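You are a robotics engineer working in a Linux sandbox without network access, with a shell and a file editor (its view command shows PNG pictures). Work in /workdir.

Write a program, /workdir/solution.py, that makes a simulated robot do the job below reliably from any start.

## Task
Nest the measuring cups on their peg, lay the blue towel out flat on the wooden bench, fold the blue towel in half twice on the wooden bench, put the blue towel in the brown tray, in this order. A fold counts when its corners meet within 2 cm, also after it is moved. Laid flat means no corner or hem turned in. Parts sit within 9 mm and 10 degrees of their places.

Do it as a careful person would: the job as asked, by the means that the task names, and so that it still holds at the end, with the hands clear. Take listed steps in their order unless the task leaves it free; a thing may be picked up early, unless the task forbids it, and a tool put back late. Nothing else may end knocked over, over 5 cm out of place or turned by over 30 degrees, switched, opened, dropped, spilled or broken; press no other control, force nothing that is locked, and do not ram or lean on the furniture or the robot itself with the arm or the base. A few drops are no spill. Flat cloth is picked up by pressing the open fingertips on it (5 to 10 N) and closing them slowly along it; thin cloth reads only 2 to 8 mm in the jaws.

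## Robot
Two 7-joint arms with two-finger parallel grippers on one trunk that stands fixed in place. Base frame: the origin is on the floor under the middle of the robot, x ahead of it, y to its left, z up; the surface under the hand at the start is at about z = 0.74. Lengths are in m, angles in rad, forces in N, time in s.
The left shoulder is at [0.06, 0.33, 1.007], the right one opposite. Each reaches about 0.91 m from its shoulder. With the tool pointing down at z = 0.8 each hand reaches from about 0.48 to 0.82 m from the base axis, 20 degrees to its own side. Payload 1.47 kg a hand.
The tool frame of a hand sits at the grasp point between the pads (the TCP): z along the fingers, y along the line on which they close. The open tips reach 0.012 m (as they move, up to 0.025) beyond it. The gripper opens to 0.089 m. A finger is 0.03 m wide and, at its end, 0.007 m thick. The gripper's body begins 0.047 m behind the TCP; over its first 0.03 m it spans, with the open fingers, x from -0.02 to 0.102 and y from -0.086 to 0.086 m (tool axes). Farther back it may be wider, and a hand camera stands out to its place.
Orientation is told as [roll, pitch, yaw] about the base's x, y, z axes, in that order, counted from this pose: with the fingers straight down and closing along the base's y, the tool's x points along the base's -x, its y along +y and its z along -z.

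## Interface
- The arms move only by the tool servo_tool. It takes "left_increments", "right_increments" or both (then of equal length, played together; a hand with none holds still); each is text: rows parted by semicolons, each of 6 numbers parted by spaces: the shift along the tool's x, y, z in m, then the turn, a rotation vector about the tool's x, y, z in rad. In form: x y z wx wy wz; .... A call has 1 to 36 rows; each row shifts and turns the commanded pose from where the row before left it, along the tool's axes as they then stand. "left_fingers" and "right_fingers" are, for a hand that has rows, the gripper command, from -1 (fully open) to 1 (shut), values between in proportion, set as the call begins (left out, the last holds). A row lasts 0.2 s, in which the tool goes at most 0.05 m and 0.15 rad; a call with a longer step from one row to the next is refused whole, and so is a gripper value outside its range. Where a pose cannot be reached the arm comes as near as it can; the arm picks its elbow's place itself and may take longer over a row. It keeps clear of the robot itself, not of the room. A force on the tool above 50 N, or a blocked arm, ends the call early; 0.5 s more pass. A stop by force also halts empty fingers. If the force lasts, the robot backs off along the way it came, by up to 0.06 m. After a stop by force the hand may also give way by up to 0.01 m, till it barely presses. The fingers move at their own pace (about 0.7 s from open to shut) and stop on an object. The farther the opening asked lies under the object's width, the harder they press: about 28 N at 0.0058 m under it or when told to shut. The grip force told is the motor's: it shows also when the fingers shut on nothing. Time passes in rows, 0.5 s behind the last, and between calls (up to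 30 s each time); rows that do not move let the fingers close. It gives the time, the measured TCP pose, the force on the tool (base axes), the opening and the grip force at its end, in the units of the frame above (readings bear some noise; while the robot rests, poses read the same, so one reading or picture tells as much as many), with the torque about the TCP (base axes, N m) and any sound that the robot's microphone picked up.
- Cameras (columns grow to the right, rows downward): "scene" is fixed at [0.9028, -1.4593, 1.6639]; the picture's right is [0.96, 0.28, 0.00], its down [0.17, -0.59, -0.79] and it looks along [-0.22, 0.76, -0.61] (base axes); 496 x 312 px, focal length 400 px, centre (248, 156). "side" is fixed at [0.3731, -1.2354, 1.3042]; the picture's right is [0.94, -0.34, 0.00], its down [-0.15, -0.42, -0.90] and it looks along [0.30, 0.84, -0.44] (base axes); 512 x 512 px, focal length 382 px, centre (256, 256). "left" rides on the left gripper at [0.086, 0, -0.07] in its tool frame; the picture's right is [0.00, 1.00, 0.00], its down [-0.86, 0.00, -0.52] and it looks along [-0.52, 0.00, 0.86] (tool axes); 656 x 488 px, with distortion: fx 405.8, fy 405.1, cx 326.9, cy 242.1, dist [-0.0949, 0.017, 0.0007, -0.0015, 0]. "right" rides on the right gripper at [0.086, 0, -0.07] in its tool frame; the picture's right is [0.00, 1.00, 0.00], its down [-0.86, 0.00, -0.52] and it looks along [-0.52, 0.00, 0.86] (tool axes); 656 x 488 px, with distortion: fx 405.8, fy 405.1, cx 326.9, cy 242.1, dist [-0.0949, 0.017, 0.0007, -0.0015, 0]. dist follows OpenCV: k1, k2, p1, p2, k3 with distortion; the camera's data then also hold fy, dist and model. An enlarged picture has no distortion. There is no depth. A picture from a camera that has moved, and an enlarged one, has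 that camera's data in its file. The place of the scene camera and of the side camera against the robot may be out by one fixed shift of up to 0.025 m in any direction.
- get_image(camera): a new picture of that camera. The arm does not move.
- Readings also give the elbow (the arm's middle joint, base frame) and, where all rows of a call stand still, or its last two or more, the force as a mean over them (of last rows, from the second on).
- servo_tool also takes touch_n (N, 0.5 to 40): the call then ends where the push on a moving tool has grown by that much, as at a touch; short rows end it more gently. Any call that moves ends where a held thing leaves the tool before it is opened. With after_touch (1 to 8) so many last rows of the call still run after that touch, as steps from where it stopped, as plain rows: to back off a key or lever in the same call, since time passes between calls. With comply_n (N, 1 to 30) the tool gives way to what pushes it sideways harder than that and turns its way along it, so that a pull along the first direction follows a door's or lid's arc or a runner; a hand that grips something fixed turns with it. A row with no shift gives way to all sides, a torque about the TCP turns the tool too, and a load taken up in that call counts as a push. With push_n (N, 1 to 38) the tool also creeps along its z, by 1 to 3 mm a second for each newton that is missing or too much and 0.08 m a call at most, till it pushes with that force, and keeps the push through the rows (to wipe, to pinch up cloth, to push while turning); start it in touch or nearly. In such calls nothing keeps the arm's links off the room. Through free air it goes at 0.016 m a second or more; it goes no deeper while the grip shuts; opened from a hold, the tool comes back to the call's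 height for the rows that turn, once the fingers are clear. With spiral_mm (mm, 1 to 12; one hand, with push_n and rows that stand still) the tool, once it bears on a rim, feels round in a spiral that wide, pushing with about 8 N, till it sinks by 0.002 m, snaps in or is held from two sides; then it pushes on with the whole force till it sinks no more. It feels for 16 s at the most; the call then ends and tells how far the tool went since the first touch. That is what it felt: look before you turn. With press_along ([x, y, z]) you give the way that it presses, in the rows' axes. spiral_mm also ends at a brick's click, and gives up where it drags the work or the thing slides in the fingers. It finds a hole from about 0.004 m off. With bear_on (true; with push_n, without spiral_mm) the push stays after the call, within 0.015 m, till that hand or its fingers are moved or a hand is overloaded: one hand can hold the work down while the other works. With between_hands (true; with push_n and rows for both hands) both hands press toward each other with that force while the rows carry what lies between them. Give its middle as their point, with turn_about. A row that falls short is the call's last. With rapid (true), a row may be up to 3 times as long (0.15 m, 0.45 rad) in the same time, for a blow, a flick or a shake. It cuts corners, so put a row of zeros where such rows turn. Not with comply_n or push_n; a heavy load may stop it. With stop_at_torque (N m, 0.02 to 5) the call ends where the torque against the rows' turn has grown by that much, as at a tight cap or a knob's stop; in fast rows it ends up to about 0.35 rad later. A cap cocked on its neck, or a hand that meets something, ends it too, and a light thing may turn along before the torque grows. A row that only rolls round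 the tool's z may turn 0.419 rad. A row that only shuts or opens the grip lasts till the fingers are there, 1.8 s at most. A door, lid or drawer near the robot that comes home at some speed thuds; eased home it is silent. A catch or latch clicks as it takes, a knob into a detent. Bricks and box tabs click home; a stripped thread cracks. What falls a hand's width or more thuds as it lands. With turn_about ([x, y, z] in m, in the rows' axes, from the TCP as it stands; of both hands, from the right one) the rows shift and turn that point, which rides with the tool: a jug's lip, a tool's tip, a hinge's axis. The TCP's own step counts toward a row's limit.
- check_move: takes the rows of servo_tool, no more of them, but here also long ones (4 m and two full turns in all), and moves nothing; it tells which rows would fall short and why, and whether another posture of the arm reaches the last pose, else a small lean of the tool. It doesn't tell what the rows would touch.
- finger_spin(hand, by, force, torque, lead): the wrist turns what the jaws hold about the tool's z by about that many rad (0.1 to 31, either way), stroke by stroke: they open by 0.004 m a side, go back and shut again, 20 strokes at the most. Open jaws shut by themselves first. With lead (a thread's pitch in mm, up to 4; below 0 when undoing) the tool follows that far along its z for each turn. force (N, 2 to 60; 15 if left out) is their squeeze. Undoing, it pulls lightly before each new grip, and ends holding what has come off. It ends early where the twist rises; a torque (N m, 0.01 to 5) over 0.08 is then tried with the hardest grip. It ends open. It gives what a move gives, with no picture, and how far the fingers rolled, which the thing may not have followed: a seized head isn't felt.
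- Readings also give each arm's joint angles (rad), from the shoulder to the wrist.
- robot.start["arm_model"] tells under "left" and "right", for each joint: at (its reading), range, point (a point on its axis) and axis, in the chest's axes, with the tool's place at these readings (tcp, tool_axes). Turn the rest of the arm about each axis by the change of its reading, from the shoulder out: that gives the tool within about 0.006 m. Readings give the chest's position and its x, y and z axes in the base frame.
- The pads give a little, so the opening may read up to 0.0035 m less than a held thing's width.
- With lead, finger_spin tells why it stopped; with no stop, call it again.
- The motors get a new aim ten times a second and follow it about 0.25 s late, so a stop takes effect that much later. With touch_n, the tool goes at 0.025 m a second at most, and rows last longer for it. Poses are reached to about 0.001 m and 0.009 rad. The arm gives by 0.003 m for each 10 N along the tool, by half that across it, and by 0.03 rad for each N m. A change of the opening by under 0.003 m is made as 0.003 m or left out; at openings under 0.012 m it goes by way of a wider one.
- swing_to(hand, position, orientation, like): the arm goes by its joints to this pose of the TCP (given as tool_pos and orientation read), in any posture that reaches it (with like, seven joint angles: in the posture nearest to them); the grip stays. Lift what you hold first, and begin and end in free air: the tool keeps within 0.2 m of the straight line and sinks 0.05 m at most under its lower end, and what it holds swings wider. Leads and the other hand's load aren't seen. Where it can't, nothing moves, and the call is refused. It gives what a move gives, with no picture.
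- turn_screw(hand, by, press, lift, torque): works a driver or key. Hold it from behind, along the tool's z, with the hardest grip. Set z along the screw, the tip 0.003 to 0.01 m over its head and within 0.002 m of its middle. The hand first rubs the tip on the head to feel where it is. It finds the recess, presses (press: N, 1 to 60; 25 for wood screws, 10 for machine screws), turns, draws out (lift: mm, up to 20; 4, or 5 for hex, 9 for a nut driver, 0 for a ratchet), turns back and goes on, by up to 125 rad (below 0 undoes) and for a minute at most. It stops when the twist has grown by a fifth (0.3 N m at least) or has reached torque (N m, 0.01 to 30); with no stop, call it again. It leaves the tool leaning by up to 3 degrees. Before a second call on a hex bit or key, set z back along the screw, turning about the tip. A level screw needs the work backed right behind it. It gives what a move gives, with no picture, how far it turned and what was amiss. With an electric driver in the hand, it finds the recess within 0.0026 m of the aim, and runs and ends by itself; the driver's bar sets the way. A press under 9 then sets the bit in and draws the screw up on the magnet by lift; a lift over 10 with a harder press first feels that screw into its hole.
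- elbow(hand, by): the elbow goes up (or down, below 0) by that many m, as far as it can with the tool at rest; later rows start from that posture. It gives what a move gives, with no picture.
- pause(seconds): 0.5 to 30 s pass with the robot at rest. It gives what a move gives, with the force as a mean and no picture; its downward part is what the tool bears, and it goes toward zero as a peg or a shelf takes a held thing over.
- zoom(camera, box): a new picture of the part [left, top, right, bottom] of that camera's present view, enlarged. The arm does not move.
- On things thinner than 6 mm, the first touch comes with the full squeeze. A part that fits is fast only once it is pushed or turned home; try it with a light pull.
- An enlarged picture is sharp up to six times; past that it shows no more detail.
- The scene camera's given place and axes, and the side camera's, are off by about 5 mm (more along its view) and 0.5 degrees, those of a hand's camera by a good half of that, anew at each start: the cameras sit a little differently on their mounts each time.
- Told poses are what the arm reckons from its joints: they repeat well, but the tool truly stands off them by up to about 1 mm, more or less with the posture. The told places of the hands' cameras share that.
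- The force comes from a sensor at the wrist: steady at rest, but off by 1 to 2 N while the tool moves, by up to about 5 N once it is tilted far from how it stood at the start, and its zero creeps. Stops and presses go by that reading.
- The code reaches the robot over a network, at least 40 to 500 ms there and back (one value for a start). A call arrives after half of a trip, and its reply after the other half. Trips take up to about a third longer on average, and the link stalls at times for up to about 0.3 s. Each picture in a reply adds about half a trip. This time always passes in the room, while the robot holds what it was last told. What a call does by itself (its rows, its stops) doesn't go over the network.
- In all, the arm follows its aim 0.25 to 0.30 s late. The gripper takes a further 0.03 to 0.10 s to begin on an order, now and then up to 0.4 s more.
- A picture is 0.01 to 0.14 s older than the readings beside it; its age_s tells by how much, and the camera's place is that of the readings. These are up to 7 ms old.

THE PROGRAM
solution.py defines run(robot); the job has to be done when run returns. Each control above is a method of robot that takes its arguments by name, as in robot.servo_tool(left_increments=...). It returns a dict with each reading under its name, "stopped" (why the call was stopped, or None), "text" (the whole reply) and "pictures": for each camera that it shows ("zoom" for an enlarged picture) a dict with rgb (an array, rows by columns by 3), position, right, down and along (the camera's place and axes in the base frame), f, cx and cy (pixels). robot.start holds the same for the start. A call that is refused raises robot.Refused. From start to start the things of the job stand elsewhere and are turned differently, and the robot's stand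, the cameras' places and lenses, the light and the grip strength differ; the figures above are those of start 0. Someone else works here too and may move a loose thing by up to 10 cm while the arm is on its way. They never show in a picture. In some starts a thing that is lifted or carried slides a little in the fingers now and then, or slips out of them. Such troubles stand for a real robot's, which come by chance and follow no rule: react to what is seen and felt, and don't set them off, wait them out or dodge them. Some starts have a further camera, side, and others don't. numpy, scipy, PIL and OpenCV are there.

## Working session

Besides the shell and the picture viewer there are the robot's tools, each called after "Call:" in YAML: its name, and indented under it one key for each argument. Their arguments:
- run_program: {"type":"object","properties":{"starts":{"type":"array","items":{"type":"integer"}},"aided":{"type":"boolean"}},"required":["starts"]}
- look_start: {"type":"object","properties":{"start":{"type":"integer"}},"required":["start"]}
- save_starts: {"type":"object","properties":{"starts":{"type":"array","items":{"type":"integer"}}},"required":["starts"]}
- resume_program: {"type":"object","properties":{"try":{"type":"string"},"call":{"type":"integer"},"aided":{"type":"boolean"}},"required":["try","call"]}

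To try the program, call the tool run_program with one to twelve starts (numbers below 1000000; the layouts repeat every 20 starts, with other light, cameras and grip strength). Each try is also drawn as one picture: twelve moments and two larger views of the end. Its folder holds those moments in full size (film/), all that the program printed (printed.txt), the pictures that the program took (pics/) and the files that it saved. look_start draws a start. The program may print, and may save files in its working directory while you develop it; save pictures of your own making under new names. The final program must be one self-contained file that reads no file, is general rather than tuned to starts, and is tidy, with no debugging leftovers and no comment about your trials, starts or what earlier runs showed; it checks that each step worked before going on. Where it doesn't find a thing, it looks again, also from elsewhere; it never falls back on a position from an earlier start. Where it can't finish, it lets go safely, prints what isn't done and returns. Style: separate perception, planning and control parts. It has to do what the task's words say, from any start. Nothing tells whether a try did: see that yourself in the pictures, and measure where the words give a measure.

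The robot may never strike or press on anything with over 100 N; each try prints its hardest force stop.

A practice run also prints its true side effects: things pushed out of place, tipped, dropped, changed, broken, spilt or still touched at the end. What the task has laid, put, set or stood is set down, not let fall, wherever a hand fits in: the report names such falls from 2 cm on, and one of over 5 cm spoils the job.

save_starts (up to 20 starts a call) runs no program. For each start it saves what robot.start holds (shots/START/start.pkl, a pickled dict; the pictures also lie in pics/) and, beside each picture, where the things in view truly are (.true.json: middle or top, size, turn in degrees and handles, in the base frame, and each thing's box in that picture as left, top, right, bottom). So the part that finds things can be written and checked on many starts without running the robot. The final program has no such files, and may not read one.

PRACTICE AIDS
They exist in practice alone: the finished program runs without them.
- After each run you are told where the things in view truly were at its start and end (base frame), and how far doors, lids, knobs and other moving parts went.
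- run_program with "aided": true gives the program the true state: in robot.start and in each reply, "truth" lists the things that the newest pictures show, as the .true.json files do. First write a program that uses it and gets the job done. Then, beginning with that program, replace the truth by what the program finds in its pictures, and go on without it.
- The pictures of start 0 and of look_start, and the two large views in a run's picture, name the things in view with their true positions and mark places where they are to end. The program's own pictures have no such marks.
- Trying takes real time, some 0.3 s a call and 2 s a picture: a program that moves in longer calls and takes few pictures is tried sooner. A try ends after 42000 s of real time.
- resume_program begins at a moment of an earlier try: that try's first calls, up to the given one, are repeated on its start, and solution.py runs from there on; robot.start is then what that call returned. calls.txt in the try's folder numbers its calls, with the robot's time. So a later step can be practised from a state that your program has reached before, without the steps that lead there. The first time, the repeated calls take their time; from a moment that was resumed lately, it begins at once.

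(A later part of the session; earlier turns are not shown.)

```bash
cd /workdir && cat src/50_control.py src/90_run.py; cat mkt.sh mk.sh; cat tmp/cuetest.py
```

```text
# ----------------------------------------------------------------------------
# Control: arms and cameras
# ----------------------------------------------------------------------------
class Arms:
    """Moves the hands along paths given in the base frame.

    Rows count from the commanded pose, which is not told; aim is its estimate from the rows sent and the poses read.
    """

    ROW_SHIFT, ROW_TURN, ROWS = 0.048, 0.145, 36

    def __init__(self, robot):
        self.robot = robot
        self.state = robot.start
        self.model = {hand: Kinematics(robot.start, hand) for hand in HANDS}
        self.aim = {hand: self.pose(hand) for hand in HANDS}

    def pose(self, hand):
        axes = Rotation.from_euler("xyz", self.state[hand + "_orientation"]).as_matrix() @ FINGERS_DOWN
        return Pose(self.state[hand + "_tool_pos"], axes)

    def place(self, hand):
        return np.array(self.state[hand + "_tool_pos"])

    def joints(self, hand):
        return np.array(self.state[hand + "_joint angles"])

    def force(self, hand):
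        return np.array(self.state[hand + "_contact_force"])

    def opening(self, hand):
        return self.state[hand + "_opening"]

    def parts(self, hand):
        """The hand and its arm as convex bodies."""
        return ([self.pose(hand).apply(part) for part in hand_parts(self.opening(hand))]
                + [ball + ARM_RADIUS * BALL for ball in self.model[hand].balls(self.joints(hand))])

    def is_at(self, hand, pose):
        return self.pose(hand).distance_to(pose) < 0.006 and self.pose(hand).angle_to(pose) < 0.035

    def _servo(self, rows, openings, options):
        arguments = dict(options)
        for hand, hand_rows in rows.items():
            arguments[hand + "_increments"] = "; ".join(" ".join(f"{v:.6f}" for v in row) for row in hand_rows)
            if hand in openings:
                arguments[hand + "_fingers"] = float(np.clip(1 - 2 * openings[hand] / FULL_OPENING, -1, 1))
        self.state = self.robot.servo_tool(**arguments)
        for hand, hand_rows in rows.items():
            for row in hand_rows:
                self.aim[hand] = self.aim[hand] * Pose(row[:3], turn(row[3:]))
            diverted = self.state["stopped"] or "push_n" in options or hand + " hand out of reach" in self.state["text"]
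            on_course = not diverted and self.is_at(hand, self.aim[hand])
            self.aim[hand] = self.aim[hand].toward(self.pose(hand), 0.6 if on_course else 1.0)
        return not self.state["stopped"]

    def follow(self, paths, speed=0.24, openings=None, **options):
        """Runs the hands together through their lists of poses; False if the robot stopped early."""
        poses = {hand: self.aim[hand] for hand in paths}
        rows = {hand: [] for hand in paths}
        row_shift, row_turn = min(0.2 * speed, self.ROW_SHIFT), min(0.03 + speed, self.ROW_TURN)
        for goals in zip(*paths.values()):
            legs = {hand: (goal.place - poses[hand].place, turn_vector(poses[hand].axes.T @ goal.axes))
                    for hand, goal in zip(paths, goals)}
            count = max(max(np.linalg.norm(shift) / row_shift, np.linalg.norm(twist) / row_turn)
                        for shift, twist in legs.values())
            count = max(1, int(np.ceil(count - 1e-6)))
            for (hand, (shift, twist)), goal in zip(legs.items(), goals):
                for k in range(count):
                    axes = poses[hand].axes @ turn(twist * k / count)
                    rows[hand].append(np.r_[axes.T @ shift, twist] / count)
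                poses[hand] = goal
        total = len(next(iter(rows.values())))
        return all(self._servo({hand: r[first:first + self.ROWS] for hand, r in rows.items()}, openings or {}, options)
                   for first in range(0, total, self.ROWS))

    def move(self, hand, pose, opening=None, **options):
        """A straight move of one hand."""
        return self.follow({hand: [pose]}, openings=None if opening is None else {hand: opening}, **options)

    def shift(self, shifts, **options):
        """Shifts each hand by its vector, keeping its axes."""
        return self.follow({hand: [self.aim[hand].moved(by)] for hand, by in shifts.items()}, **options)

    def lift(self, hands, height=0.9):
        """Takes these hands straight up till they are clear of all that stands on the bench."""
        lifts = {hand: (height - self.place(hand)[2]) * UP for hand in hands if self.place(hand)[2] < height - 0.01}
        if lifts:
            self.shift(lifts)

    def grip(self, openings, rows=1, **options):
        """Sets the fingers while the hands stand still."""
        return self._servo({hand: [np.zeros(6)] * rows for hand in openings}, openings, options)

    def pause(self, seconds):
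        self.state = self.robot.pause(seconds=seconds)

    def travel(self, goals, openings=None, speed=0.24):
        """Takes the hands through free air to their poses; True if all arrive."""
        paths = {hand: self.model[hand].route(self.joints(hand), self.aim[hand], goal) for hand, goal in goals.items()}
        self.follow(paths, speed=speed, openings=openings)
        return all(self.is_at(hand, goal) for hand, goal in goals.items())

    def untwist(self, hand):
        """Lifts an empty hand well clear and lets the arm swing back into its natural posture."""
        model = self.model[hand]
        azimuth = SIDE[hand] * max(SIDE[hand] * model.azimuth(self.place(hand)), 0.0)
        pose = Pose(at_height(model.shoulder[:2] + 0.45 * direction(azimuth), 1.05), tool_axes(azimuth + np.pi))
        self.lift([hand], 0.97)
        try:
            self.state = self.robot.swing_to(hand=hand, position=pose.place.tolist(), like=model.posture(pose).tolist(),
                                             orientation=[0.0, 0.0, float(wrap(azimuth + np.pi))])
        except self.robot.Refused:
            return
        self.aim[hand] = self.pose(hand)

    def reach(self, goals, openings=None):
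        """Takes empty hands through free air to their poses, untwisting an arm where that is needed."""
        for again in (False, True):
            for hand, goal in goals.items():
                if not self.is_at(hand, goal) and (again or self.model[hand].is_twisted(self.joints(hand))):
                    self.untwist(hand)
            steps = plan_turns(self.model, {hand: self.joints(hand) for hand in HANDS}, self.aim, goals)
            if steps is None:
                log('  NO WAY', {h: g.place for h, g in goals.items()})  # DBG
                break
            if all(self.travel(step, openings) for step in steps):
                return True
        return False


class Eyes:
    """Takes pictures with the hands' cameras and keeps what is known about each camera."""

    def __init__(self, arms):
        self.arms, self.mounts, self.wood = arms, {}, {}
        self.tool_in_camera = {hand: told_pose(arms.state["pictures"][hand]).inverse() * arms.pose(hand) for hand in HANDS}

    def shoot(self, hand):
        """A raw picture, with the hand's pose and the parts of the robot that may show in it."""
        picture = self.arms.robot.get_image(camera=hand)["pictures"][hand]
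        tool = told_pose(picture) * self.tool_in_camera[hand]
        hiding = [tool.apply(part) for part in finger_parts(self.arms.opening(hand))] + self.arms.parts(OTHER[hand])
        ahead = [part for part in hiding if ((part - picture["position"]) @ picture["along"]).min() > 0.01]
        return picture, tool, ahead

    def calibrate(self, hand, shots):
        """Finds a camera's mount and colour cast from shots with open fingers; gives their views."""
        self.mounts[hand] = Mount([shot[0] for shot in shots], [shot[1] for shot in shots])
        self.wood[hand] = np.median([View(picture, hiding=hiding).wood for picture, _, hiding in shots], 0)
        return [self.view(hand, shot) for shot in shots]

    def view(self, hand, shot):
        view = View(shot[0], self.mounts[hand].pose, self.wood[hand], shot[2])
        view.tool = shot[1]
        return view

    def look(self, hand):
        return self.view(hand, self.shoot(hand))

    def overview(self, bare):
        """A view from the fixed camera; bare is a rectangle of the bench on which nothing lies."""
        picture = self.arms.robot.get_image(camera="scene")["pictures"]["scene"]
        view = View(picture, hiding=self.arms.parts("left") + self.arms.parts("right"))
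        view.take_as_wood(np.array([at_height(point, BENCH_Z) for point in bare.border()]))
        return view

    def seek(self, hand, find, places):
        """Looks from over one place after the other till find makes out its thing in the views; None if it never does."""
        views = []
        for place in places:
            self.arms.reach({hand: overhead(self.arms.model[hand], np.asarray(place))}, {hand: FULL_OPENING})
            views.append(self.look(hand))
            thing = find(views)
            if thing:
                return thing
        return None


# ----------------------------------------------------------------------------
# The job
# ----------------------------------------------------------------------------
def survey(arms, eyes):
    """Each hand looks over its half of the bench from three sides, which also calibrates its camera."""
    shots = {hand: [eyes.shoot(hand)] for hand in HANDS}
    for around, lean in ((-1.6, 0.0), (0.0, 0.37), (1.6, 0.0)):
        arms.travel({hand: plan_view(arms.model[hand], np.array([0.53, 0.32 * SIDE[hand], BENCH_Z + 0.03]), 0.5,
                                     around * SIDE[hand], lean) for hand in HANDS})
        for hand in HANDS:
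            shots[hand].append(eyes.shoot(hand))
    return {hand: eyes.calibrate(hand, shots[hand])[1:] for hand in HANDS}


class Job:
    """The whole job, each step only after the one before has worked."""

    STEPS = ("nest the measuring cups", "lay the towel flat", "fold the towel in half", "fold it in half again",
             "put the towel in the tray")
    BOARD_SEARCH = [(0.45, 0.3), (0.65, 0.3), (0.45, 0.5)]

    def __init__(self, robot):
        self.arms = Arms(robot)
        self.eyes = Eyes(self.arms)
        self.cups, self.towel = None, None

    def run(self):
        views = survey(self.arms, self.eyes)
        self.cups = CupJob(self.arms, self.eyes, views["left"])
        edge, tray = find_bench_edge(views["left"] + views["right"]), find_tray(views["right"])
        self.arms.reach({"right": rest_pose("right")})
        if SKIP_CUPS(self): self.cups.run = lambda: True  # DBG
        if not self.cups.run():
            return
        log('CUPS True')  # DBG
        board = self.cups.board or self.eyes.seek("left", find_board, self.BOARD_SEARCH)
        tray = self.eyes.seek("right", find_tray, ([tray.middle] if tray else []) + TowelJob.TRAY_SEARCH)
        if board and tray:
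            log('TRAY', tray.middle, round(tray.angle, 3), tray_truth(self.arms.robot))  # DBG
            scene = Scene(edge, tray, board, [cup for cup in self.cups.cups.values() if cup])
            log('SCENE edge %.3f lane %.3f' % (edge, scene.lane), scene.bed.middle, scene.bed.angle)  # DBG
            self.towel = TowelJob(ClothHands(self.arms, self.eyes, scene))
            self.towel.run()

    def withdraw(self):
        """Sets down what is still held and takes the hands clear."""
        if self.cups and self.cups.hold:
            self.cups.set_down(self.cups.held)
        if self.towel:
            self.towel.hands.set_down()
        self.arms.lift(HANDS)
        self.arms.reach({hand: rest_pose(hand) for hand in HANDS})

    def undone(self):
        nested = self.cups is not None and len(self.cups.nested) == len(INNER_CUPS)
        return self.STEPS[nested + (self.towel.done if self.towel else 0):]


def run(robot):
    robot = Spy(robot)  # DBG
    job = Job(robot)
    for part in (job.run, job.withdraw):
        try:
            part()
        except robot.Refused as refusal:
            print("The robot refused a move:", refusal)
    print("Not done: " + ", ".join(job.undone()) + "." if job.undone() else "The job is done.")
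    log('END', job.undone(), 't=%.0f' % robot.t)  # DBG
#!/bin/bash
cd /workdir; ./mk.sh src/00* src/20* src/3* src/4* src/50* src/60* src/7* src/90* dev/dbg.py dev/towelviz.py dev/towel_dbg.py "$@"
#!/bin/bash
cd /workdir; cat "$@" > solution.py; python3 -m py_compile solution.py && date
python3 /workdir/dev/dups.py
import sys,glob,json,re,ast
sys.path.insert(0,'/workdir'); sys.path.insert(0,'/workdir/dev')
for f in sorted(glob.glob('/workdir/src/[0-3]*')): exec(open(f).read())
from callpic import call_file
def load_pic(f):
    d=json.load(open(f[:-4]+'.json')); d['rgb']=cv2.imread(f)[:,:,::-1].copy(); return d
class S:
    def may_be_cloth(s,xy): return (xy[...,0]>0.225)&(xy[...,1]<s.y)
def margin(q,k,view):
    c=q.corners[k]; along,inward=unit(q.corners[3*(k-1)]-c),unit(q.corners[3-k]-c)
    s,t=np.arange(0.006,0.11,0.001),np.arange(-0.008,0.024,0.0005)
    P=c+s[:,None,None]*along+t[None,:,None]*inward
    blue=sample(view.likeness('blue'),view.project(np.dstack([P,np.full(P.shape[:2],CLOTH_Z)])))
    rows=cv2.erode((blue[:,t>0.016].mean(1)<0.3).astype(np.uint8)[:,None],np.ones((9,1),np.uint8))[:,0]>0
    return (blue[rows]>0.5).sum(1).mean()*0.5, (blue[rows][:,t<0.012].max(1)).mean()
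import subprocess
for l in subprocess.run('python3 tmp/cue.py 041 042',shell=True,capture_output=True,text=True).stdout.splitlines():
    w=l.split(); v=View(load_pic(call_file(w[1],int(w[3]))))
    lg=open('runs/%s/log.txt'%w[1]).read(); sc=S(); sc.y=float(re.search(r'ATTEMPT 0 lane (\S+) width (\S+)',lg).group(1))+float(re.search(r'ATTEMPT 0 lane (\S+) width (\S+)',lg).group(2))/2
    m=TowelMap([v],sc); a,b=margin(m.quad,1,v),margin(m.quad,2,v)
    print(w[0],w[1],w[2],'skew',w[-1],'L %.1f R %.1f  max L %.2f R %.2f'%(a[0],b[0],a[1],b[1]),'OK' if (a[1]>b[1])==(w[0]=='0') else 'WRONG')
```

```bash
cd /workdir && cat dev/dbg.py dev/towel_dbg.py dev/towelviz.py dev/empty.py dev/force.py dev/exp_cycles.py
```

```text
# ---- development only ----
import time, os, pickle, builtins
np.set_printoptions(precision=3, suppress=True, linewidth=250)
_log = open('log.txt', 'a')
def log(*a): builtins.print(*a, file=_log, flush=True)
def start_no():
    import re
    m = re.search(r'start(\d+)', os.getcwd()); return int(m.group(1)) if m else 0
class Spy:
    def __init__(s, robot):
        s._r = robot; s.start = robot.start; s.Refused = robot.Refused; s.n = 0; s.truth = robot.start.get('truth'); s.t = 0
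    def __getattr__(s, name):
        f = getattr(s._r, name)
        def call(**kw):
            t = time.time(); s.n += 1
            try: r = f(**kw)
            except s.Refused as e:
                log('#%d %s REFUSED %s' % (s.n, name, str(e)[:200])); raise
            if r.get('truth'): s.truth = r['truth']
            if 'time' in r:
                s.t = r['time']
                hs = [h for h in HANDS if h + '_increments' in kw or kw.get('hand') == h] or HANDS
                opts = {k: v for k, v in kw.items() if 'incr' not in k and k not in ('position', 'orientation', 'like', 'hand')}
                rows = [kw[k].count(';') + 1 for k in kw if 'incr' in k]
                log('#%d t=%.1f w=%.0f %s%s %s' % (s.n, r['time'], time.time() - t, name[:5], rows[:1], ' '.join('%s=%s' % (k[:8], round(v, 2) if isinstance(v, float) else v) for k, v in opts.items())),
                    ' | '.join('%s %s %s F%s op%.4f/%.0f q%s' % (h[0], np.array(r[h + '_tool_pos']), np.round(r[h + '_orientation'], 2), np.array(r[h + '_contact_force']), r[h + '_opening'], r[h + '_gripper_force'], np.round(r[h + '_joint angles'], 1)) for h in hs),
                    (r['stopped'] or '')[:110], r.get('sound', ''))
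            else: log('#%d %s %s' % (s.n, name, kw.get('camera', '')))
            return r
        return call
    def thing(s, key):
        for t in s.truth or []:
            if key in t['name']: return t
    def towel(s, cam='scene'):
        s.get_image(camera=cam); t = s.thing('towel')
        if t: log('   TOWEL open', t.get('lies_open'), 'top', t.get('top_z'), t.get('own_corners'), {k: v for k, v in t.items() if k not in ('name', 'centre', 'corners', 'top_z', 'own_corners', 'lies_open', 'box')})
        return t
def report(r, cup):
    t = r.thing(cup.name + ' measuring') if r.truth else None
    out = 'share %.2f at %s tilt %.1f yaw %.1f' % (cup.share, cup.pose.place * 1000, np.degrees(cup.tilt), np.degrees(heading(cup.pose.axes[:, 0])))
    if t:
        mid = cup.pose.apply([(HANDLE_END - CUP_RADIUS[cup.name]) / 2, 0, (-CUP_HEIGHT + PEG_HEIGHT * (cup.name == 'teal')) / 2])
        out += ' | err %s yaw %.1f truetilt %s' % (np.round((mid - t['centre']) * 1000, 1), np.degrees(wrap(heading(cup.pose.axes[:, 0]) - np.radians(t['yaw'] - 90))), t.get('tilt'))
    return out
import glob, json
def truth_of(job, corner):
    t = job.arms.robot.thing('towel')
    if not t: return ''
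    K = np.array(t['own_corners'])
    if isinstance(corner, np.ndarray):
        d = np.linalg.norm(K[:, :2] - corner, axis=1); return '(%.2f %.2f) #%d@%.0f' % (*corner, d.argmin(), d.min() * 1000)
    k = np.linalg.norm(K[:, :2] - corner.place, axis=1).argmin()
    return '%s gap%.0f true#%d err %s z%.3f' % (corner.hem, corner.gap * 1000, k, np.round((corner.place - K[k, :2]) * 1000), K[k, 2])
NLOOK = [0]
def record(job, towel):
    r = job.arms.robot; t = r.thing('towel'); NLOOK[0] += 1
    log('LOOK', NLOOK[0], 'call', r.n, 't=%.0f' % r.t, 'held []', 'area %.3f' % (towel.share if towel.found else 0), 'open', t and t.get('lies_open'),
        [('%.2f' % c.score, truth_of(job, c)) for c in towel.corners] if towel.found and not FOLDED[0] else '', t and t['own_corners'])
    if towel.found and (towel.share > 0.85 or FOLDED[0]):
        q = Quad(towel); log('  QUAD sides', q.sides, 'gaps', np.round(q.gaps * 1000), 'len', np.round(np.array(q.lengths) * 1000).astype(int), 'wid', np.round(np.array(q.widths) * 1000).astype(int))
    y = job.scene.lane if not towel.found or abs(towel.middle[1] - job.scene.lane) < 0.15 else towel.middle[1]
    im = draw_map(towel, (0.2, y - 0.3), (0.84, y + 0.3), extra=t['own_corners'] if t else (), corners=not FOLDED[0])
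    cv2.imwrite('map_%02d.png' % NLOOK[0], im); MAP0[0] = np.array([0.2, y - 0.3])
FOLDED = [0]
def tell_plan(job, towel, plan, took):
    if not plan: return log('ACTION none took %.1f' % took)
    pair = plan[0]
    kind = 'hem' if all(p.hold.depth for p in pair) else 'edge' if any(p.hold.depth for p in pair) else 'blind'
    log('ACTION', kind, '%.2f' % pair[0].cost, 'best %.2f' % hold_pairs(towel)[0][0], [truth_of(job.hands, p.hold.spot) for p in pair], 'faces', [int(p.face()) for p in pair], 'lean', [round(p.lean, 2) for p in pair], 'took %.1f' % took)
    f = 'map_%02d.png' % NLOOK[0]; im = cv2.imread(f)
    if im is not None:
        for p in pair:
            a, b = ((np.array([p.hold.spot + k * PINCH / 2 * p.hold.inward for k in (1, -1)]) - MAP0[0]) / 0.002)[:, ::-1].round().astype(int)
            cv2.line(im, tuple(a), tuple(b), (0, 0, 255) if p.hand == 'left' else (0, 140, 255), 3)
        cv2.imwrite(f, im)
MAP0 = [0]
SHOTS = []
def shot(hands, tag, which=HANDS):
    for h in which:
        p = hands.arms.robot.get_image(camera=h)['pictures'][h]
        im = p['rgb'][190:420, 97:557, ::-1].copy(); cv2.putText(im, h[0] + ' ' + tag, (3, 14), 0, 0.45, (0, 255, 255), 1)
        SHOTS.append(im); cv2.imwrite('shot_%02d.png' % len(SHOTS), im)
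    t = hands.arms.robot.thing('towel'); log('  SHOT', len(SHOTS), tag, t and t['own_corners'], t and t['top_z'])
def corner_errors(r, q):
    t = r.thing('towel')
    if t:
        K = np.array(t['own_corners']); k = np.linalg.norm(K[:, None, :2] - q.corners, axis=2).argmin(1); inward = np.sign(q.corners.mean(0) - q.corners[k])
        log('  CORNERS', np.round(np.c_[(K[:, :2] - q.corners[k]) * inward, K[:, 2] - 0.741] * 1000).astype(int).tolist(), 'near', [int(x) for x in np.flatnonzero(K[:, 0] < q.corners[:, 0].mean())], 'flat', q.is_flat())
def setup(robot, cups=True):
    r = Spy(robot); arms = Arms(r); eyes = Eyes(arms)
    views = survey(arms, eyes)
    job = CupJob(arms, eyes, views['left'])
    tray = find_tray(views['right'])
    edge = find_bench_edge(views['left'] + views['right'])
    if cups:
        arms.travel({'right': rest_pose('right')}); log('CUPS', job.run())
    scene = Scene(edge, tray, job.board, [c for c in job.cups.values() if c and (cups or job.board.gap(c.pose.place) < 0)])
    log('SCENE edge %.3f lane %.3f' % (edge, scene.lane), scene.bed.middle, scene.bed.angle)
    return r, arms, eyes, ClothHands(arms, eyes, scene)

def fold_errors(r, tag):
    t = r.thing('towel'); K = np.array(t['own_corners']) if t else None
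    if t: log('ERR', tag, 'pairs', np.round((K[0] - K[1]) * 1000), np.round((K[3] - K[2]) * 1000), 'max4 %.0f' % (1000 * max(np.linalg.norm(a - b) for a in K for b in K)), 'flat4 %.0f' % (1000 * max(np.linalg.norm((a - b)[:2]) for a in K for b in K)), 'top', t['top_z'], np.round((K - K.mean(0) * [1, 1, 0] - [0, 0, 0.741]) * 1000).astype(int).tolist())
def load_pic(f):
    d = json.load(open(f[:-4] + '.json')); d['rgb'] = cv2.imread(f)[:, :, ::-1].copy(); return d
def resume_setup(robot, run):
    """Rebuilds what the survey of an earlier try found."""
    first = pickle.load(open('/workdir/shots/%d/start.pkl' % start_no(), 'rb'))
    r = Spy(robot); now = dict(robot.start); r.start = first
    arms = Arms(r); eyes = Eyes(arms); views = {}
    for hand in HANDS:
        pics = [load_pic(f) for f in sorted(glob.glob('/workdir/runs/%s_start%d/pics/*_%s.png' % (run, start_no(), hand)))[1:5]]
        tools = [told_pose(p) * eyes.tool_in_camera[hand] for p in pics]
        views[hand] = eyes.calibrate(hand, [(p, t, [t.apply(part) for part in finger_parts(FULL_OPENING)]) for p, t in zip(pics, tools)])[1:]
    job = CupJob(arms, eyes, views['left'])
    scene = Scene(find_bench_edge(views['left'] + views['right']), find_tray(views['right']), job.board, [job.cups['teal']])
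    arms.state = now; arms.aim = {hand: arms.pose(hand) for hand in HANDS}
    return r, arms, eyes, ClothHands(arms, eyes, scene)
def run_no():
    import re
    m = re.search(r'(\d+)_', os.path.basename(os.getcwd())); return int(m.group(1)) if m else 0

def frame_errors(K):
    """Corners relative to their mean, along the hands' line (y) and across it."""
    return np.round((K - K.mean(0) * [1, 1, 0] - [0, 0, 0.741]) * 1000).astype(int).tolist()
def peek(hands, tag):
    r = hands.arms.robot
    if type(r._r).__name__ == 'Fake': return
    p = np.mean([hands.tips(h) for h in hands.held], 0) - [0.03 * (tag in ('laid',)), 0, 0.09 * (tag in ('hang',))]
    d = r.start['pictures']['scene']; v = p - d['position']; z = v @ d['along']
    u, w = d['cx'] + d['f'] * (v @ d['right']) / z, d['cy'] + d['f'] * (v @ d['down']) / z
    box = [int(max(u - 62, 0)), int(max(w - 44, 0))]; box += [box[0] + 124, box[1] + 88]
    try:
        im = r.zoom(camera='scene', box=box)['pictures']['zoom']['rgb'][:, :, ::-1]
        im = cv2.resize(im, (460, 326), interpolation=cv2.INTER_AREA); cv2.putText(im, tag, (3, 30), 0, 0.45, (0, 255, 255), 1)
        PEEKS.append(tag); cv2.imwrite('peek_%02d.png' % len(PEEKS), im)
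    except Exception as e: log('peek failed', e)
    t = r.thing('towel')
    if t: log('  PEEK', len(PEEKS), tag, np.array(t['own_corners']).mean(0), frame_errors(np.array(t['own_corners'])))
PEEKS = []

def SKIP_CUPS(job): return type(job.arms.robot._r).__name__ == 'Fake'
def tray_truth(r):
    t = r.thing('brown tray'); return t and (t['centre'], round(np.radians(t['yaw'] + 90), 3))
def tell_curls(hands, quad, curls):
    r = hands.arms.robot; t = r.thing('towel'); out = ''
    if t:
        K = np.array(t['own_corners'])
        for k, c in zip((1, 2, 0, 3), curls):
            i = np.linalg.norm(K[:, :2] - quad.corners[k], axis=1).argmin(); inward = np.sign(quad.corners.mean(0) - quad.corners[k])
            out += ' | q%d #%d side %.0f top %.0f true %s' % (k, i, c * 1000, quad.gaps[k] * 1000, np.round(np.r_[(K[i, :2] - quad.corners[k]) * inward, K[i, 2] - 0.741] * 1000).astype(int).tolist())
    log('  CURLS', np.round(np.array(curls) * 1000).astype(int).tolist(), 'call', r.n, out)
def tell_cover(hands, was_open):
    view = hands.eyes.overview(Rectangle(hands.scene.in_lane(0.54), 0.0, (0.1, 0.2)))
    log('  COVER %.2f' % cloth_share(view, Rectangle(hands.scene.in_lane(0.24), 0.0, (0.08, 0.22))), was_open, 'call', hands.arms.robot.n)
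FORCE = {}
def forced(job, stage, slack):
    if slack == 0 and FORCE.get(start_no()) == stage:
        log('ACTION FORCED redo'); return 0
    return stage
def check(job, towel, top_hem, stage):
    fold_errors(job.arms.robot, ('fold1', 'fold2', 'tray')[job.done - 1])
    log('RESULT', job.done, '->', stage, 't=%.0f' % job.arms.robot.t, top_hem[0], 'short', [round(1000 * towel.quad.shortfall(k, towel.views, top_hem)) for k in ([1, 2], [2], [1])[job.done - 1]], 'tray %.2f' % towel.tray_around())
    if job.done >= 2 and stage >= 3 and CLOSEUP:
        c = towel.quad.corners[2 if job.done == 2 else 1]
        job.arms.reach({'right': overhead(job.arms.model['right'], 0.8 * c + 0.2 * towel.middle, 0.22)}); job.hands.eyes.look('right'); log('CLOSEUP call', job.arms.robot.n)
CLOSEUP = False
def measure(hands, pair, tag):
    t = hands.arms.robot.thing('towel')
    if not t: return
    K = np.array(t['own_corners']); h = pair[1].hold
    left = normal(h.along); d = np.c_[(K[:, :2] - h.spot) @ left, (K[:, :2] - h.spot) @ h.along, K[:, 2] - 0.741] * 1000
    log('  M', tag, 'y', d[:, 0].round().astype(int).tolist(), 'x', d[:, 1].round().astype(int).tolist(), 'z', d[:, 2].round().astype(int).tolist(), 'op', hands.arms.opening('left'), hands.arms.opening('right'))
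def cycles(*a): pass
def draw_map(m, low=(0.2,-0.5), high=(0.86,0.22), sc=1.0, extra=(), corners=True):
    g=Grid(0.002/sc,low,high)
    v=m.views[0]; px=v.project(np.dstack([g.xy,np.full(g.xy.shape[:2],CLOTH_Z)])); im=sample(v.rgb,px)[...,::-1].astype(np.uint8).copy(); im[~v.shows(px)]//=3
    P=lambda p:tuple(np.round(g.cells(p)).astype(int))
    if m.found:
        for p in m.outline[::3]: cv2.circle(im,P(p),0,(0,200,0))
        for c in m.corners if corners else []:
            cv2.line(im,P(c.place),P(c.at(0.05,0)),(0,255,0)); cv2.line(im,P(c.place),P(c.at(0,0.025)),(0,255,0))
            cv2.putText(im,'%s%.0f/%.0f'%(c.hem[0],c.score*100,c.gap*1000),P(c.at(-0.015,-0.02)),0,0.4,(0,0,0),1,cv2.LINE_AA)
    for p in extra: cv2.circle(im,P(p),3,(255,0,255),1)
    return im
FORCE.update({52: 2, 53: 2, 54: 3, 55: 3, 56: 4, 57: 4})
def cycles(fold, pair, span, drop, end):
    if drop > 0.18 or FOLDED[1:]: return
    FOLDED.append(1)
    hands, arms, scene, models = fold.hands, fold.arms, fold.scene, fold.models
    r = arms.robot; way = scene.bed.axes[0]; sq = np.pi / 2; ang = scene.bed.angle; gap = scene.over_gap; lane = scene.in_lane
    def S(point, height, across=sq, lean=0.4, d=0.0): return station(models, pair, point, height, span + d, across, -lean * way)
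    def truth(tag):
        r.get_image(camera='scene'); t = r.thing('towel')
        if t and t.get('own_corners'):
            K = np.array(t['own_corners']); o = hands.tips('right'); u = unit(hands.tips('left') - o)[:2]
            log('  X', tag, np.round(np.c_[(K[:, :2] - o[:2]) @ -normal(u), (K[:, :2] - o[:2]) @ u, K[:, 2] - 0.741] * 1000).astype(int).tolist(), arms.opening('left'), arms.opening('right'))
    def plain(h=(0.05, 0.04, 0.03), lean=(0.45, 0.4, 0.35), d=0.0):
        return [S(gap, drop + 0.04, sq, lean[0], d), S(gap, h[0], sq, lean[0], d), S(lane(0.05), h[1], sq, lean[1], d), S(lane(end - 0.03), h[2], sq + ang, lean[2], d), S(lane(end), min(h[2], 0.014 + 0.02 * (lean[2] > 0.5)), sq + ang, lean[2], d)]
    def oblique(a):
        return plain()[:2] + [S(gap + (span / 2 * abs(np.sin(a)) + 0.005) * way, 0.045, sq - a), S(lane(end - 0.09), 0.03, sq - a), S(lane(end - 0.02), 0.025, sq + ang, 0.35), S(lane(end), 0.014, sq + ang, 0.35)]
    V = {'now': (plain(), 0.1), 'low': (plain((0.02, 0.018, 0.016)), 0.1), 'lean': (plain(lean=(0.8, 0.9, 0.9)), 0.1), 'leftfirst': (oblique(0.4), 0.1), 'rightfirst': (oblique(-0.4), 0.1),
         'fast': (plain(), 0.24), 'taut': (plain(d=0.006), 0.1), 'slack': (plain(d=-0.012), 0.1), 'high': (plain((0.11, 0.09, 0.05)), 0.1),
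         'nogap': ([S(lane(0.08), drop + 0.04), S(lane(0.1), drop), S(lane(0.15), 0.8 * drop), S(lane(0.24), 0.35 * drop, sq + ang), S(lane(end + 0.02), 0.014, sq + ang, 0.35)], 0.1)}
    rng = np.random.default_rng(start_no()); home = plain()[0]
    for k in range(1 if type(r._r).__name__ == 'Fake' else 3):
        for name in (['now'] if k == 0 else []) + list(rng.permutation(list(V))):
            st, speed = V[name]
            truth('hang ' + name)
            if not (hands.holds() and hands.run_through(st, speed=speed)): return log('  X lost')
            truth('laid ' + name)
            if not (hands.holds() and hands.run_through([S(lane(end - 0.07), 0.11), S(lane(end - 0.16), drop + 0.04), home], speed=0.16)): return log('  X lost')
            arms.pause(0.8)
FORCE.update({64: 2, 65: 3, 66: 4, 67: 4})
```

```bash
cd /workdir && cat src/20_vision.py
```

```text
# ----------------------------------------------------------------------------
# Perception: pictures and colours
# ----------------------------------------------------------------------------
# Each colour is a line in the plane of log(red / green) and log(blue / green), counted from the bench's wood.
SHADES = {
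    "wood": [(-0.04, 0.12), (0.02, -0.14)],
    "grey": [(-0.30, 0.45), (-0.285, 0.41)],
    "white": [(-0.21, 0.36), (-0.12, 0.22)],
    "teal": [(-0.5, 0.39), (-2.0, 0.24)],
    "yellow": [(-0.04, -0.28), (0.16, -2.0)],
    "pink": [(0.0, 0.44), (1.2, 0.65)],
    "orange": [(0.2, 0.0), (0.3, -0.4), (0.9, -2.0)],
    "brown": [(0.0, 0.26), (0.1, 0.2), (0.16, 0.1)],
    "blue": [(-0.38, 0.62), (-0.8, 0.95)],
}
SHADE_STEP, SHADE_SPAN = 0.01, 2.0


@lru_cache(maxsize=None)
def shade_distances(name):
    """For every hue of the table, how far it lies from this colour's line."""
    steps = np.arange(-SHADE_SPAN, SHADE_SPAN, SHADE_STEP)
    hues, line = np.dstack(np.meshgrid(steps, steps)), np.array(SHADES[name])
    distances = []
    for a, b in zip(line[:-1], line[1:]):
        share = np.clip((hues - a) @ (b - a) / ((b - a) @ (b - a)), 0, 1)
        distances.append(np.linalg.norm(hues - a - share[..., None] * (b - a), axis=-1))
    return np.min(distances, 0).astype(np.float32)


@lru_cache(maxsize=None)
def shade_table(names):
    """For every hue of the table, from 0 to 1, how much nearer it is to one of these colours than to the rest."""
    own = np.min([shade_distances(name) for name in names], 0)
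    rest = np.min([shade_distances(name) for name in SHADES if name not in names], 0)
    return np.clip(0.5 + 1.0 * (rest - own) / (rest + own + 0.01), 0, 1)


def sample(image, pixels):
    """The image's values at a table of pixels."""
    return cv2.remap(image, pixels.astype(np.float32), None, cv2.INTER_LINEAR, borderMode=cv2.BORDER_REPLICATE)


class Camera:
    """A lens at a pose, whose axes are the picture's right, its down and the way it looks."""

    def __init__(self, picture, pose):
        self.pose = pose
        self.focal = np.array([picture["f"], picture.get("fy", picture["f"])])
        self.centre = np.array([picture["cx"], picture["cy"]]) - 0.5
        self.dist = np.array(picture.get("dist", np.zeros(5)), float)
        self.size = np.array(picture["rgb"].shape[1::-1])

    def _distort(self, ideal):
        k1, k2, p1, p2, k3 = self.dist
        x, y = ideal[..., 0], ideal[..., 1]
        r2 = np.minimum(x * x + y * y, 2.0)
        gain = 1 + r2 * (k1 + r2 * (k2 + r2 * k3))
        return np.stack([x * gain + 2 * p1 * x * y + p2 * (r2 + 2 * x * x),
                         y * gain + 2 * p2 * x * y + p1 * (r2 + 2 * y * y)], -1)

    def flatten(self, points):
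        """Points as an ideal camera of focal length 1 would see them."""
        local = (np.asarray(points) - self.pose.place) @ self.pose.axes
        return local[..., :2] / np.maximum(local[..., 2:], 5e-3)

    def project(self, points):
        return self._distort(self.flatten(points)) * self.focal + self.centre

    def rays(self, pixels):
        seen = (np.asarray(pixels, float) - self.centre) / self.focal
        ideal = seen.copy()
        for _ in range(6):
            ideal += seen - self._distort(ideal)
        return np.concatenate([ideal, np.ones_like(ideal[..., :1])], -1) @ self.pose.axes.T

    def on_plane(self, pixels, z):
        rays = self.rays(pixels)
        return self.pose.place + rays * ((z - self.pose.place[2]) / np.minimum(rays[..., 2:], -1e-3))

    def paint(self, parts):
        """The mask of the pixels that these convex bodies cover."""
        mask = np.zeros(self.size[::-1], np.uint8)
        for part in parts:
            corners = np.clip(self.project(part), -5000, 5000).round().astype(np.int32)
            cv2.fillConvexPoly(mask, cv2.convexHull(corners), 1)
        return mask


def told_pose(picture):
    return Pose(picture["position"], np.array([picture["right"], picture["down"], picture["along"]]).T)


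class View(Camera):
    """One picture: its hues counted from the wood's, and the part of it that the robot does not hide."""

    def __init__(self, picture, mount=Pose(), wood=None, hiding=()):
        self.told = told_pose(picture)
        super().__init__(picture, self.told * mount)
        self.rgb = cv2.GaussianBlur(picture["rgb"].astype(np.float32), (0, 0), 0.8)
        logs = np.log(self.rgb + 4)
        self.hues = logs[..., ::2] - logs[..., 1:2]
        self.free = np.ones(self.size[::-1], np.uint8)
        self.hide(hiding)
        self.wood = self._commonest_warm_hue() if wood is None else wood
        self.hues -= self.wood
        self._likeness = {}

    def hide(self, parts):
        self.free &= 1 - cv2.dilate(self.paint(parts), np.ones((7, 7), np.uint8))

    def _commonest_warm_hue(self):
        lit = self.rgb[..., 1] > 0.5 * np.percentile(self.rgb[..., 1], 90)
        hues = self.hues[lit & (self.free > 0) & (self.hues[..., 0] - self.hues[..., 1] > 0.25)][::5]
        if not len(hues):
            return np.array([0.19, -0.43], np.float32)
        wood = np.median(hues, 0)
        for spread in (0.25, 0.15, 0.1):
            gaps = np.linalg.norm(hues - wood, axis=1)
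            wood = np.median(hues[gaps <= max(spread, gaps.min())], 0)
        return wood

    def take_as_wood(self, points):
        """Counts the hues from those at these bare points of the bench."""
        self.hues -= np.median(sample(self.hues, self.project(points)[None])[0], 0)
        self._likeness = {}

    def likeness(self, *names):
        """From 0 to 1, how much each pixel looks like one of these colours."""
        if names not in self._likeness:
            self._likeness[names] = sample(shade_table(names), (self.hues + SHADE_SPAN) / SHADE_STEP)
        return self._likeness[names]

    def shows(self, pixels):
        inside = np.all((pixels >= 2) & (pixels < self.size - 3), axis=-1)
        index = np.clip(pixels, 0, self.size - 1).astype(int)
        return inside & (self.free[index[..., 1], index[..., 0]] > 0)


# ----------------------------------------------------------------------------
# Perception: fitting a shape to the edges in pictures
# ----------------------------------------------------------------------------
def profiles(image, pixels, normals, reach, step):
    """The image's values along short lines through the pixels, and the offsets at which they are taken."""
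    offsets = np.arange(-round(reach / step), round(reach / step) + 1) * step
    return sample(image, pixels[:, None] + offsets[:, None] * normals[:, None]), offsets


def peaks(strength, offsets):
    """Where each row of strength is greatest, between the samples, and how great it is there."""
    rows = np.arange(len(strength))
    best = np.clip(strength.argmax(1), 1, len(offsets) - 2)
    before, at, after = (strength[rows, best + k] for k in (-1, 0, 1))
    part = np.clip(0.5 * (before - after) / np.minimum(before - 2 * at + after, -1e-9), -1, 1)
    return offsets[best] + part * (offsets[1] - offsets[0]), at


def normals_of(camera, points, tangents):
    along = camera.project(points + 1e-4 * tangents) - camera.project(points)
    return np.c_[along[:, 1], -along[:, 0]] / np.maximum(np.linalg.norm(along, axis=1, keepdims=True), 1e-12)


class Sighting:
    """Points of a thing, in its own frame, and the edges at which a camera sees them."""

    def __init__(self, camera, points, pixels, normals, weights):
        self.camera, self.points, self.pixels, self.normals, self.weights = camera, points, pixels, normals, weights

    def misses(self, pose):
        return ((self.camera.project(pose.apply(self.points)) - self.pixels) * self.normals).sum(1)


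def least_misses(misses, weights, tolerance, values, slack):
    """The values, kept within slack of zero, that make the misses least; misses far past the tolerance count little."""
    for _ in range(3):
        miss = misses(values)
        slopes = np.array([misses(values + step) - miss for step in 1e-6 * np.eye(len(values))]).T / 1e-6
        pull = weights / (tolerance ** 2 + miss ** 2)
        values = values - np.linalg.solve((slopes.T * pull) @ slopes + np.diag(slack ** -2.0),
                                          slopes.T @ (pull * miss) + values / slack ** 2)
    return values


def adjust(pose, sightings, tolerance, anchor, slack):
    """Moves a pose so that its points fall on the edges seen, while it keeps within slack of the anchor."""
    def misses(values):
        moved = anchor.moved(values[:3], values[3:])
        return np.concatenate([sighting.misses(moved) for sighting in sightings])

    values = least_misses(misses, np.concatenate([sighting.weights for sighting in sightings]), tolerance,
                          pose.offset_from(anchor), slack)
    return anchor.moved(values[:3], values[3:])


def finger_edges():
    """Points and tangents of the straight outlines of the open fingers; the finger lies to the tangent's left."""
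    pad = FULL_OPENING / 2
    lines = [((0.0128, pad + 0.0035, 0.0132), (0.0128, pad + 0.008, 0.0132), 4),
             ((-0.011, pad, 0.0113), (0.011, pad, 0.0113), 12),
             ((-0.0149, pad, -0.019), (-0.0149, pad, 0.007), 14),
             ((0.0128, pad + 0.0089, 0.011), (0.0128, pad + 0.0089, -0.003), 8),
             ((0.0128, pad + 0.01, -0.009), (0.0128, pad + 0.01, -0.025), 8)]
    points = np.concatenate([np.linspace(start, end, count) for start, end, count in lines])
    tangents = np.concatenate([np.tile(unit(np.subtract(end, start)), (count, 1)) for start, end, count in lines])
    return np.r_[points, points * [1, -1, 1]], np.r_[tangents, tangents * [-1, 1, -1]]


class Mount:
    """How a hand's camera sits off its told pose, found from things of known shape in its pictures."""

    SLACK = np.array([0.003, 0.003, 0.005, 0.003, 0.003, 0.003])

    def __init__(self, pictures, tools):
        """The pictures show the wide open fingers; tools are the hand's poses as they were taken."""
        grey = np.mean([picture["rgb"].mean(2) for picture in pictures], 0).astype(np.float32)
        grey, self.camera = cv2.GaussianBlur(grey, (0, 0), 0.8), Camera(pictures[0], Pose())
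        points, tangents = finger_edges()
        points = np.mean([(told_pose(picture).inverse() * tool).apply(points) for picture, tool in zip(pictures, tools)], 0)
        self.error = Pose()
        for reach in (30, 22, 12, 6, 3, 2):
            pixels = self.camera.project(self.error.apply(points))
            normals = normals_of(self.camera, self.error.apply(points), tangents @ CAMERA.axes)
            values, offsets = profiles(grey, pixels, normals, reach, 0.5)
            offset, rise = peaks(np.gradient(values, axis=1), offsets)
            weights = 0.25 * np.clip(rise / 8, 0, 1) ** 2 * (pixels[:, 1] < self.camera.size[1] - 4)
            self.fingers = Sighting(self.camera, points, pixels + offset[:, None] * normals, normals, weights)
            self.error = adjust(self.error, [self.fingers], max(0.8, reach / 6), Pose(), self.SLACK)

    @property
    def pose(self):
        return self.error.inverse()

    def refine(self, things, tolerance):
        """Fits the mount along with the poses of things, each given as (pose, anchor, slack, sightings)."""
        def poses(values):
            return [anchor.moved(part[:3], part[3:]) for anchor, part in zip(anchors, values.reshape(-1, 6))]

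        def misses(values):
            error, *moved = poses(values)
            return np.concatenate([self.fingers.misses(error)] + [
                sighting.misses(sighting.camera.pose * error * sighting.camera.told.inverse() * pose)
                for pose, thing in zip(moved, things) for sighting in thing[3]])

        unknowns = [(self.error, Pose(), self.SLACK)] + [thing[:3] for thing in things]
        anchors = [anchor for _, anchor, _ in unknowns]
        weights = [self.fingers.weights] + [0.25 * sighting.weights for thing in things for sighting in thing[3]]
        self.error, *moved = poses(least_misses(
            misses, np.concatenate(weights), tolerance,
            np.concatenate([pose.offset_from(anchor) for pose, anchor, _ in unknowns]),
            np.concatenate([slack for _, _, slack in unknowns])))
        return moved
```

```bash
cd /workdir && cat dev/fake.py; cat tmp/f2.py; cat tmp/cue.py
```

```text
"""A kinematic stand-in for the robot with painted pictures, to catch plain coding errors before a try."""
import pickle, sys, os, inspect
os.makedirs('/workdir/tmp/fake_start1', exist_ok=True); os.chdir('/workdir/tmp/fake_start1'); open('log.txt','w').close()
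exec(open('/workdir/solution.py').read())
WOOD, BLU, WHI, BRO, GRE = (190, 150, 95), (50, 85, 150), (185, 180, 165), (120, 85, 65), (110, 120, 120)
class Fake:
    class Refused(Exception): pass
    def __init__(s):
        s.start = pickle.load(open('/workdir/shots/1/start.pkl','rb')); s.st = dict(s.start); s.st.pop('pictures')
        s.M = {h: Kinematics(s.start, h) for h in HANDS}
        s.cam = {h: s.pose(h).inverse() * told_pose(s.start['pictures'][h]) for h in HANDS}
        s.stage = 0; s.tray = Rectangle((0.45, -0.42), 0.05, TRAY_SIZE); s.board = Rectangle((0.5, 0.36), 0.0, BOARD_SIZE)
    def pose(s,h): return Pose(s.st[h+'_tool_pos'], Rotation.from_euler('xyz', s.st[h+'_orientation']).as_matrix() @ FINGERS_DOWN)
    def put(s,h,p):
        s.st[h+'_tool_pos']=list(p.place); s.st[h+'_orientation']=list(Rotation.from_matrix(p.axes@FINGERS_DOWN).as_euler('xyz'))
        j=s.M[h].posture(p)
        if j is None: print('OUT OF REACH',h,p.place,p.axes[:,2])
        else: s.st[h+'_joint angles']=list(j)
    def servo_tool(s, **kw):
        names=[f.function for f in inspect.stack()]
        for n,k in (('spread',1),('smooth',2),('first',3),('second',4),('put_away',5)):
            if n in names and 'seek' not in names: s.stage=k
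        for h in HANDS:
            if h+'_increments' in kw:
                p=s.pose(h); rows=[np.array(r.split(),float) for r in kw[h+'_increments'].split(';')]
                for r in rows:
                    assert np.linalg.norm(r[:3])<=0.05 and np.linalg.norm(r[3:])<=0.15; p=p*Pose(r[:3],turn(r[3:]))
                s.put(h,p)
                if h+'_fingers' in kw: s.st[h+'_opening']=max(0.0035,(1-kw[h+'_fingers'])/2*FULL_OPENING)
        s.st['time']+=0.5+0.2*len(rows); return dict(s.st,stopped=None,text='')
    def pause(s,seconds): return dict(s.st,stopped=None,text='')
    def swing_to(s,hand,position,orientation,like): s.put(hand,Pose(position,Rotation.from_euler('xyz',orientation).as_matrix()@FINGERS_DOWN)); return s.pause(0)
    def get_image(s,camera):
        p=dict(s.start['pictures'][camera])
        if camera in HANDS:
            q=s.pose(camera)*s.cam[camera]; p.update(position=q.place,right=q.axes[:,0],down=q.axes[:,1],along=q.axes[:,2])
        c=Camera(p,told_pose(p)); px=np.dstack(np.meshgrid(*map(np.arange,c.size))); xy=c.on_plane(px,0.742)[...,:2]
        im=np.zeros(xy.shape[:2]+(3,),np.uint8)+30; im[xy[...,0]>0.216]=WOOD
        im[s.tray.gap(c.on_plane(px,0.775))<0]=BRO; im[s.board.gap(xy)<0]=GRE
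        t=[Rectangle((0.5,-0.03),0.2,(0.42,0.33)),Rectangle((0.36,-0.03),0,(0.45,0.336)),Rectangle((0.48,-0.03),0,(0.45,0.336)),Rectangle((0.39,-0.03),0,(0.23,0.338)),Rectangle((0.44,-0.03),np.pi/2,(0.229,0.173)),Rectangle(s.tray.middle,0.05,(0.232,0.177))][s.stage]
        u=t.local(xy)[...,0]+t.size[0]/2; on=(t.gap(xy)<0)&(xy[...,0]>0.216)
        im[on]=WHI; im[on&((u+0.002)%0.065<0.021)]=BLU
        p['rgb']=cv2.GaussianBlur(im,(0,0),0.8); return {'pictures':{camera:p}}
CupJob.run=lambda self: self.nested.update({n:Pose() for n in INNER_CUPS}) or True
SKIP_CUPS=lambda job: False
run(Fake())
import sys,glob,re,numpy as np,ast
rows=[]
for d in sorted(sum((glob.glob(f'runs/{r}_start*') for r in sys.argv[1:]),[])):
    cor=None;before=None;closed=[];clasp=[];hang=None;n=0;tray='';f1=None
    L=[l for l in open(d+'/log.txt') if not l.startswith('#')]
    for i,l in enumerate(L):
        if l.startswith('LOOK'): n=int(l.split()[1])
        if 'CORNERS' in l: cor=l
        if l.startswith('ACTION fold2'): closed=[];clasp=[];hang=None;before=None
        if 'CLOSED' in l: closed.append(float(l.split()[1])*1000)
        if 'CLASP' in l: clasp.append(float(l.split()[1])*1000)
        if 'M before' in l: before=[ast.literal_eval(x) for x in re.findall(r'\[[^\]]*\]',l)]
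        if 'PEEK' in l and 'hang' in l: hang=ast.literal_eval(l[l.index('[['):])
        if l.startswith('ERR fold2') and cor and '[[' in l and before:
            K=np.array(ast.literal_eval(l[l.index('[['):])); C=ast.literal_eval(cor[cor.index('[['):cor.index(']]')+2]); near=ast.literal_eval(re.search(r'near (\[.*?\])',cor).group(1))
            y=before[0]; order=[[k for k in range(4) if (k in near)==a and (y[k]>0)==b] for a,b in((1,0),(0,0),(0,1),(1,1))]
            if any(len(o)!=1 for o in order): continue
            o=[x[0] for x in order]; t=next((re.search(r'max4 (\d+)',m).group(1) for m in L[i:i+14] if m.startswith('ERR tray')),'-')
            rows.append((tuple(o),int(re.search(r'max4 (\d+)',l).group(1)),'%s:%d'%(d[5:].replace('_start','s'),n),'tray',t,'z0',[C[k][2] for k in o],'cl',np.round(closed,1).tolist(),np.round(clasp,1).tolist(),'hang',hang and (np.array(hang)[o]-[0,0,min(h[2] for h in hang)]).tolist(),'end',K[o].tolist()))
for r in sorted(rows): print(*[str(x).replace(', ',',') for x in r])
import sys,glob,re,numpy as np,ast
rows=[]
for d in sorted(sum((glob.glob(f'runs/{r}_start*') for r in sys.argv[1:]),[])):
    cur=None;n=0;call=0
    for l in open(d+'/log.txt'):
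        if l.startswith('#'): continue
        if l.startswith('LOOK'): n=int(l.split()[1]); call=int(l.split()[3])
        if 'CURLS' in l and 'true' in l:
            cur=(ast.literal_eval(l[l.index('['):l.index(']')+1]),[int(x) for x in re.findall(r'#(\d)',l)],[int(x) for x in re.findall(r'top (\d+)',l)])
        if l.startswith('ERR fold1') and cur and '[[' in l:
            K=np.array(ast.literal_eval(l[l.index('[['):])); nl,nr,fl,fr=cur[1]
            rows.append((nr%2,d[5:],n,call,cur[0],cur[2],(K[nl]-K[fl]).tolist(),(K[nr]-K[fr]).tolist()))
for r in sorted(rows):
    c=r[4]; print(*[str(x).replace(', ',',') for x in r],'curlcue',c[0]+c[3]-c[1]-c[2],'skew',(r[6][1]+r[7][1])/2)
```

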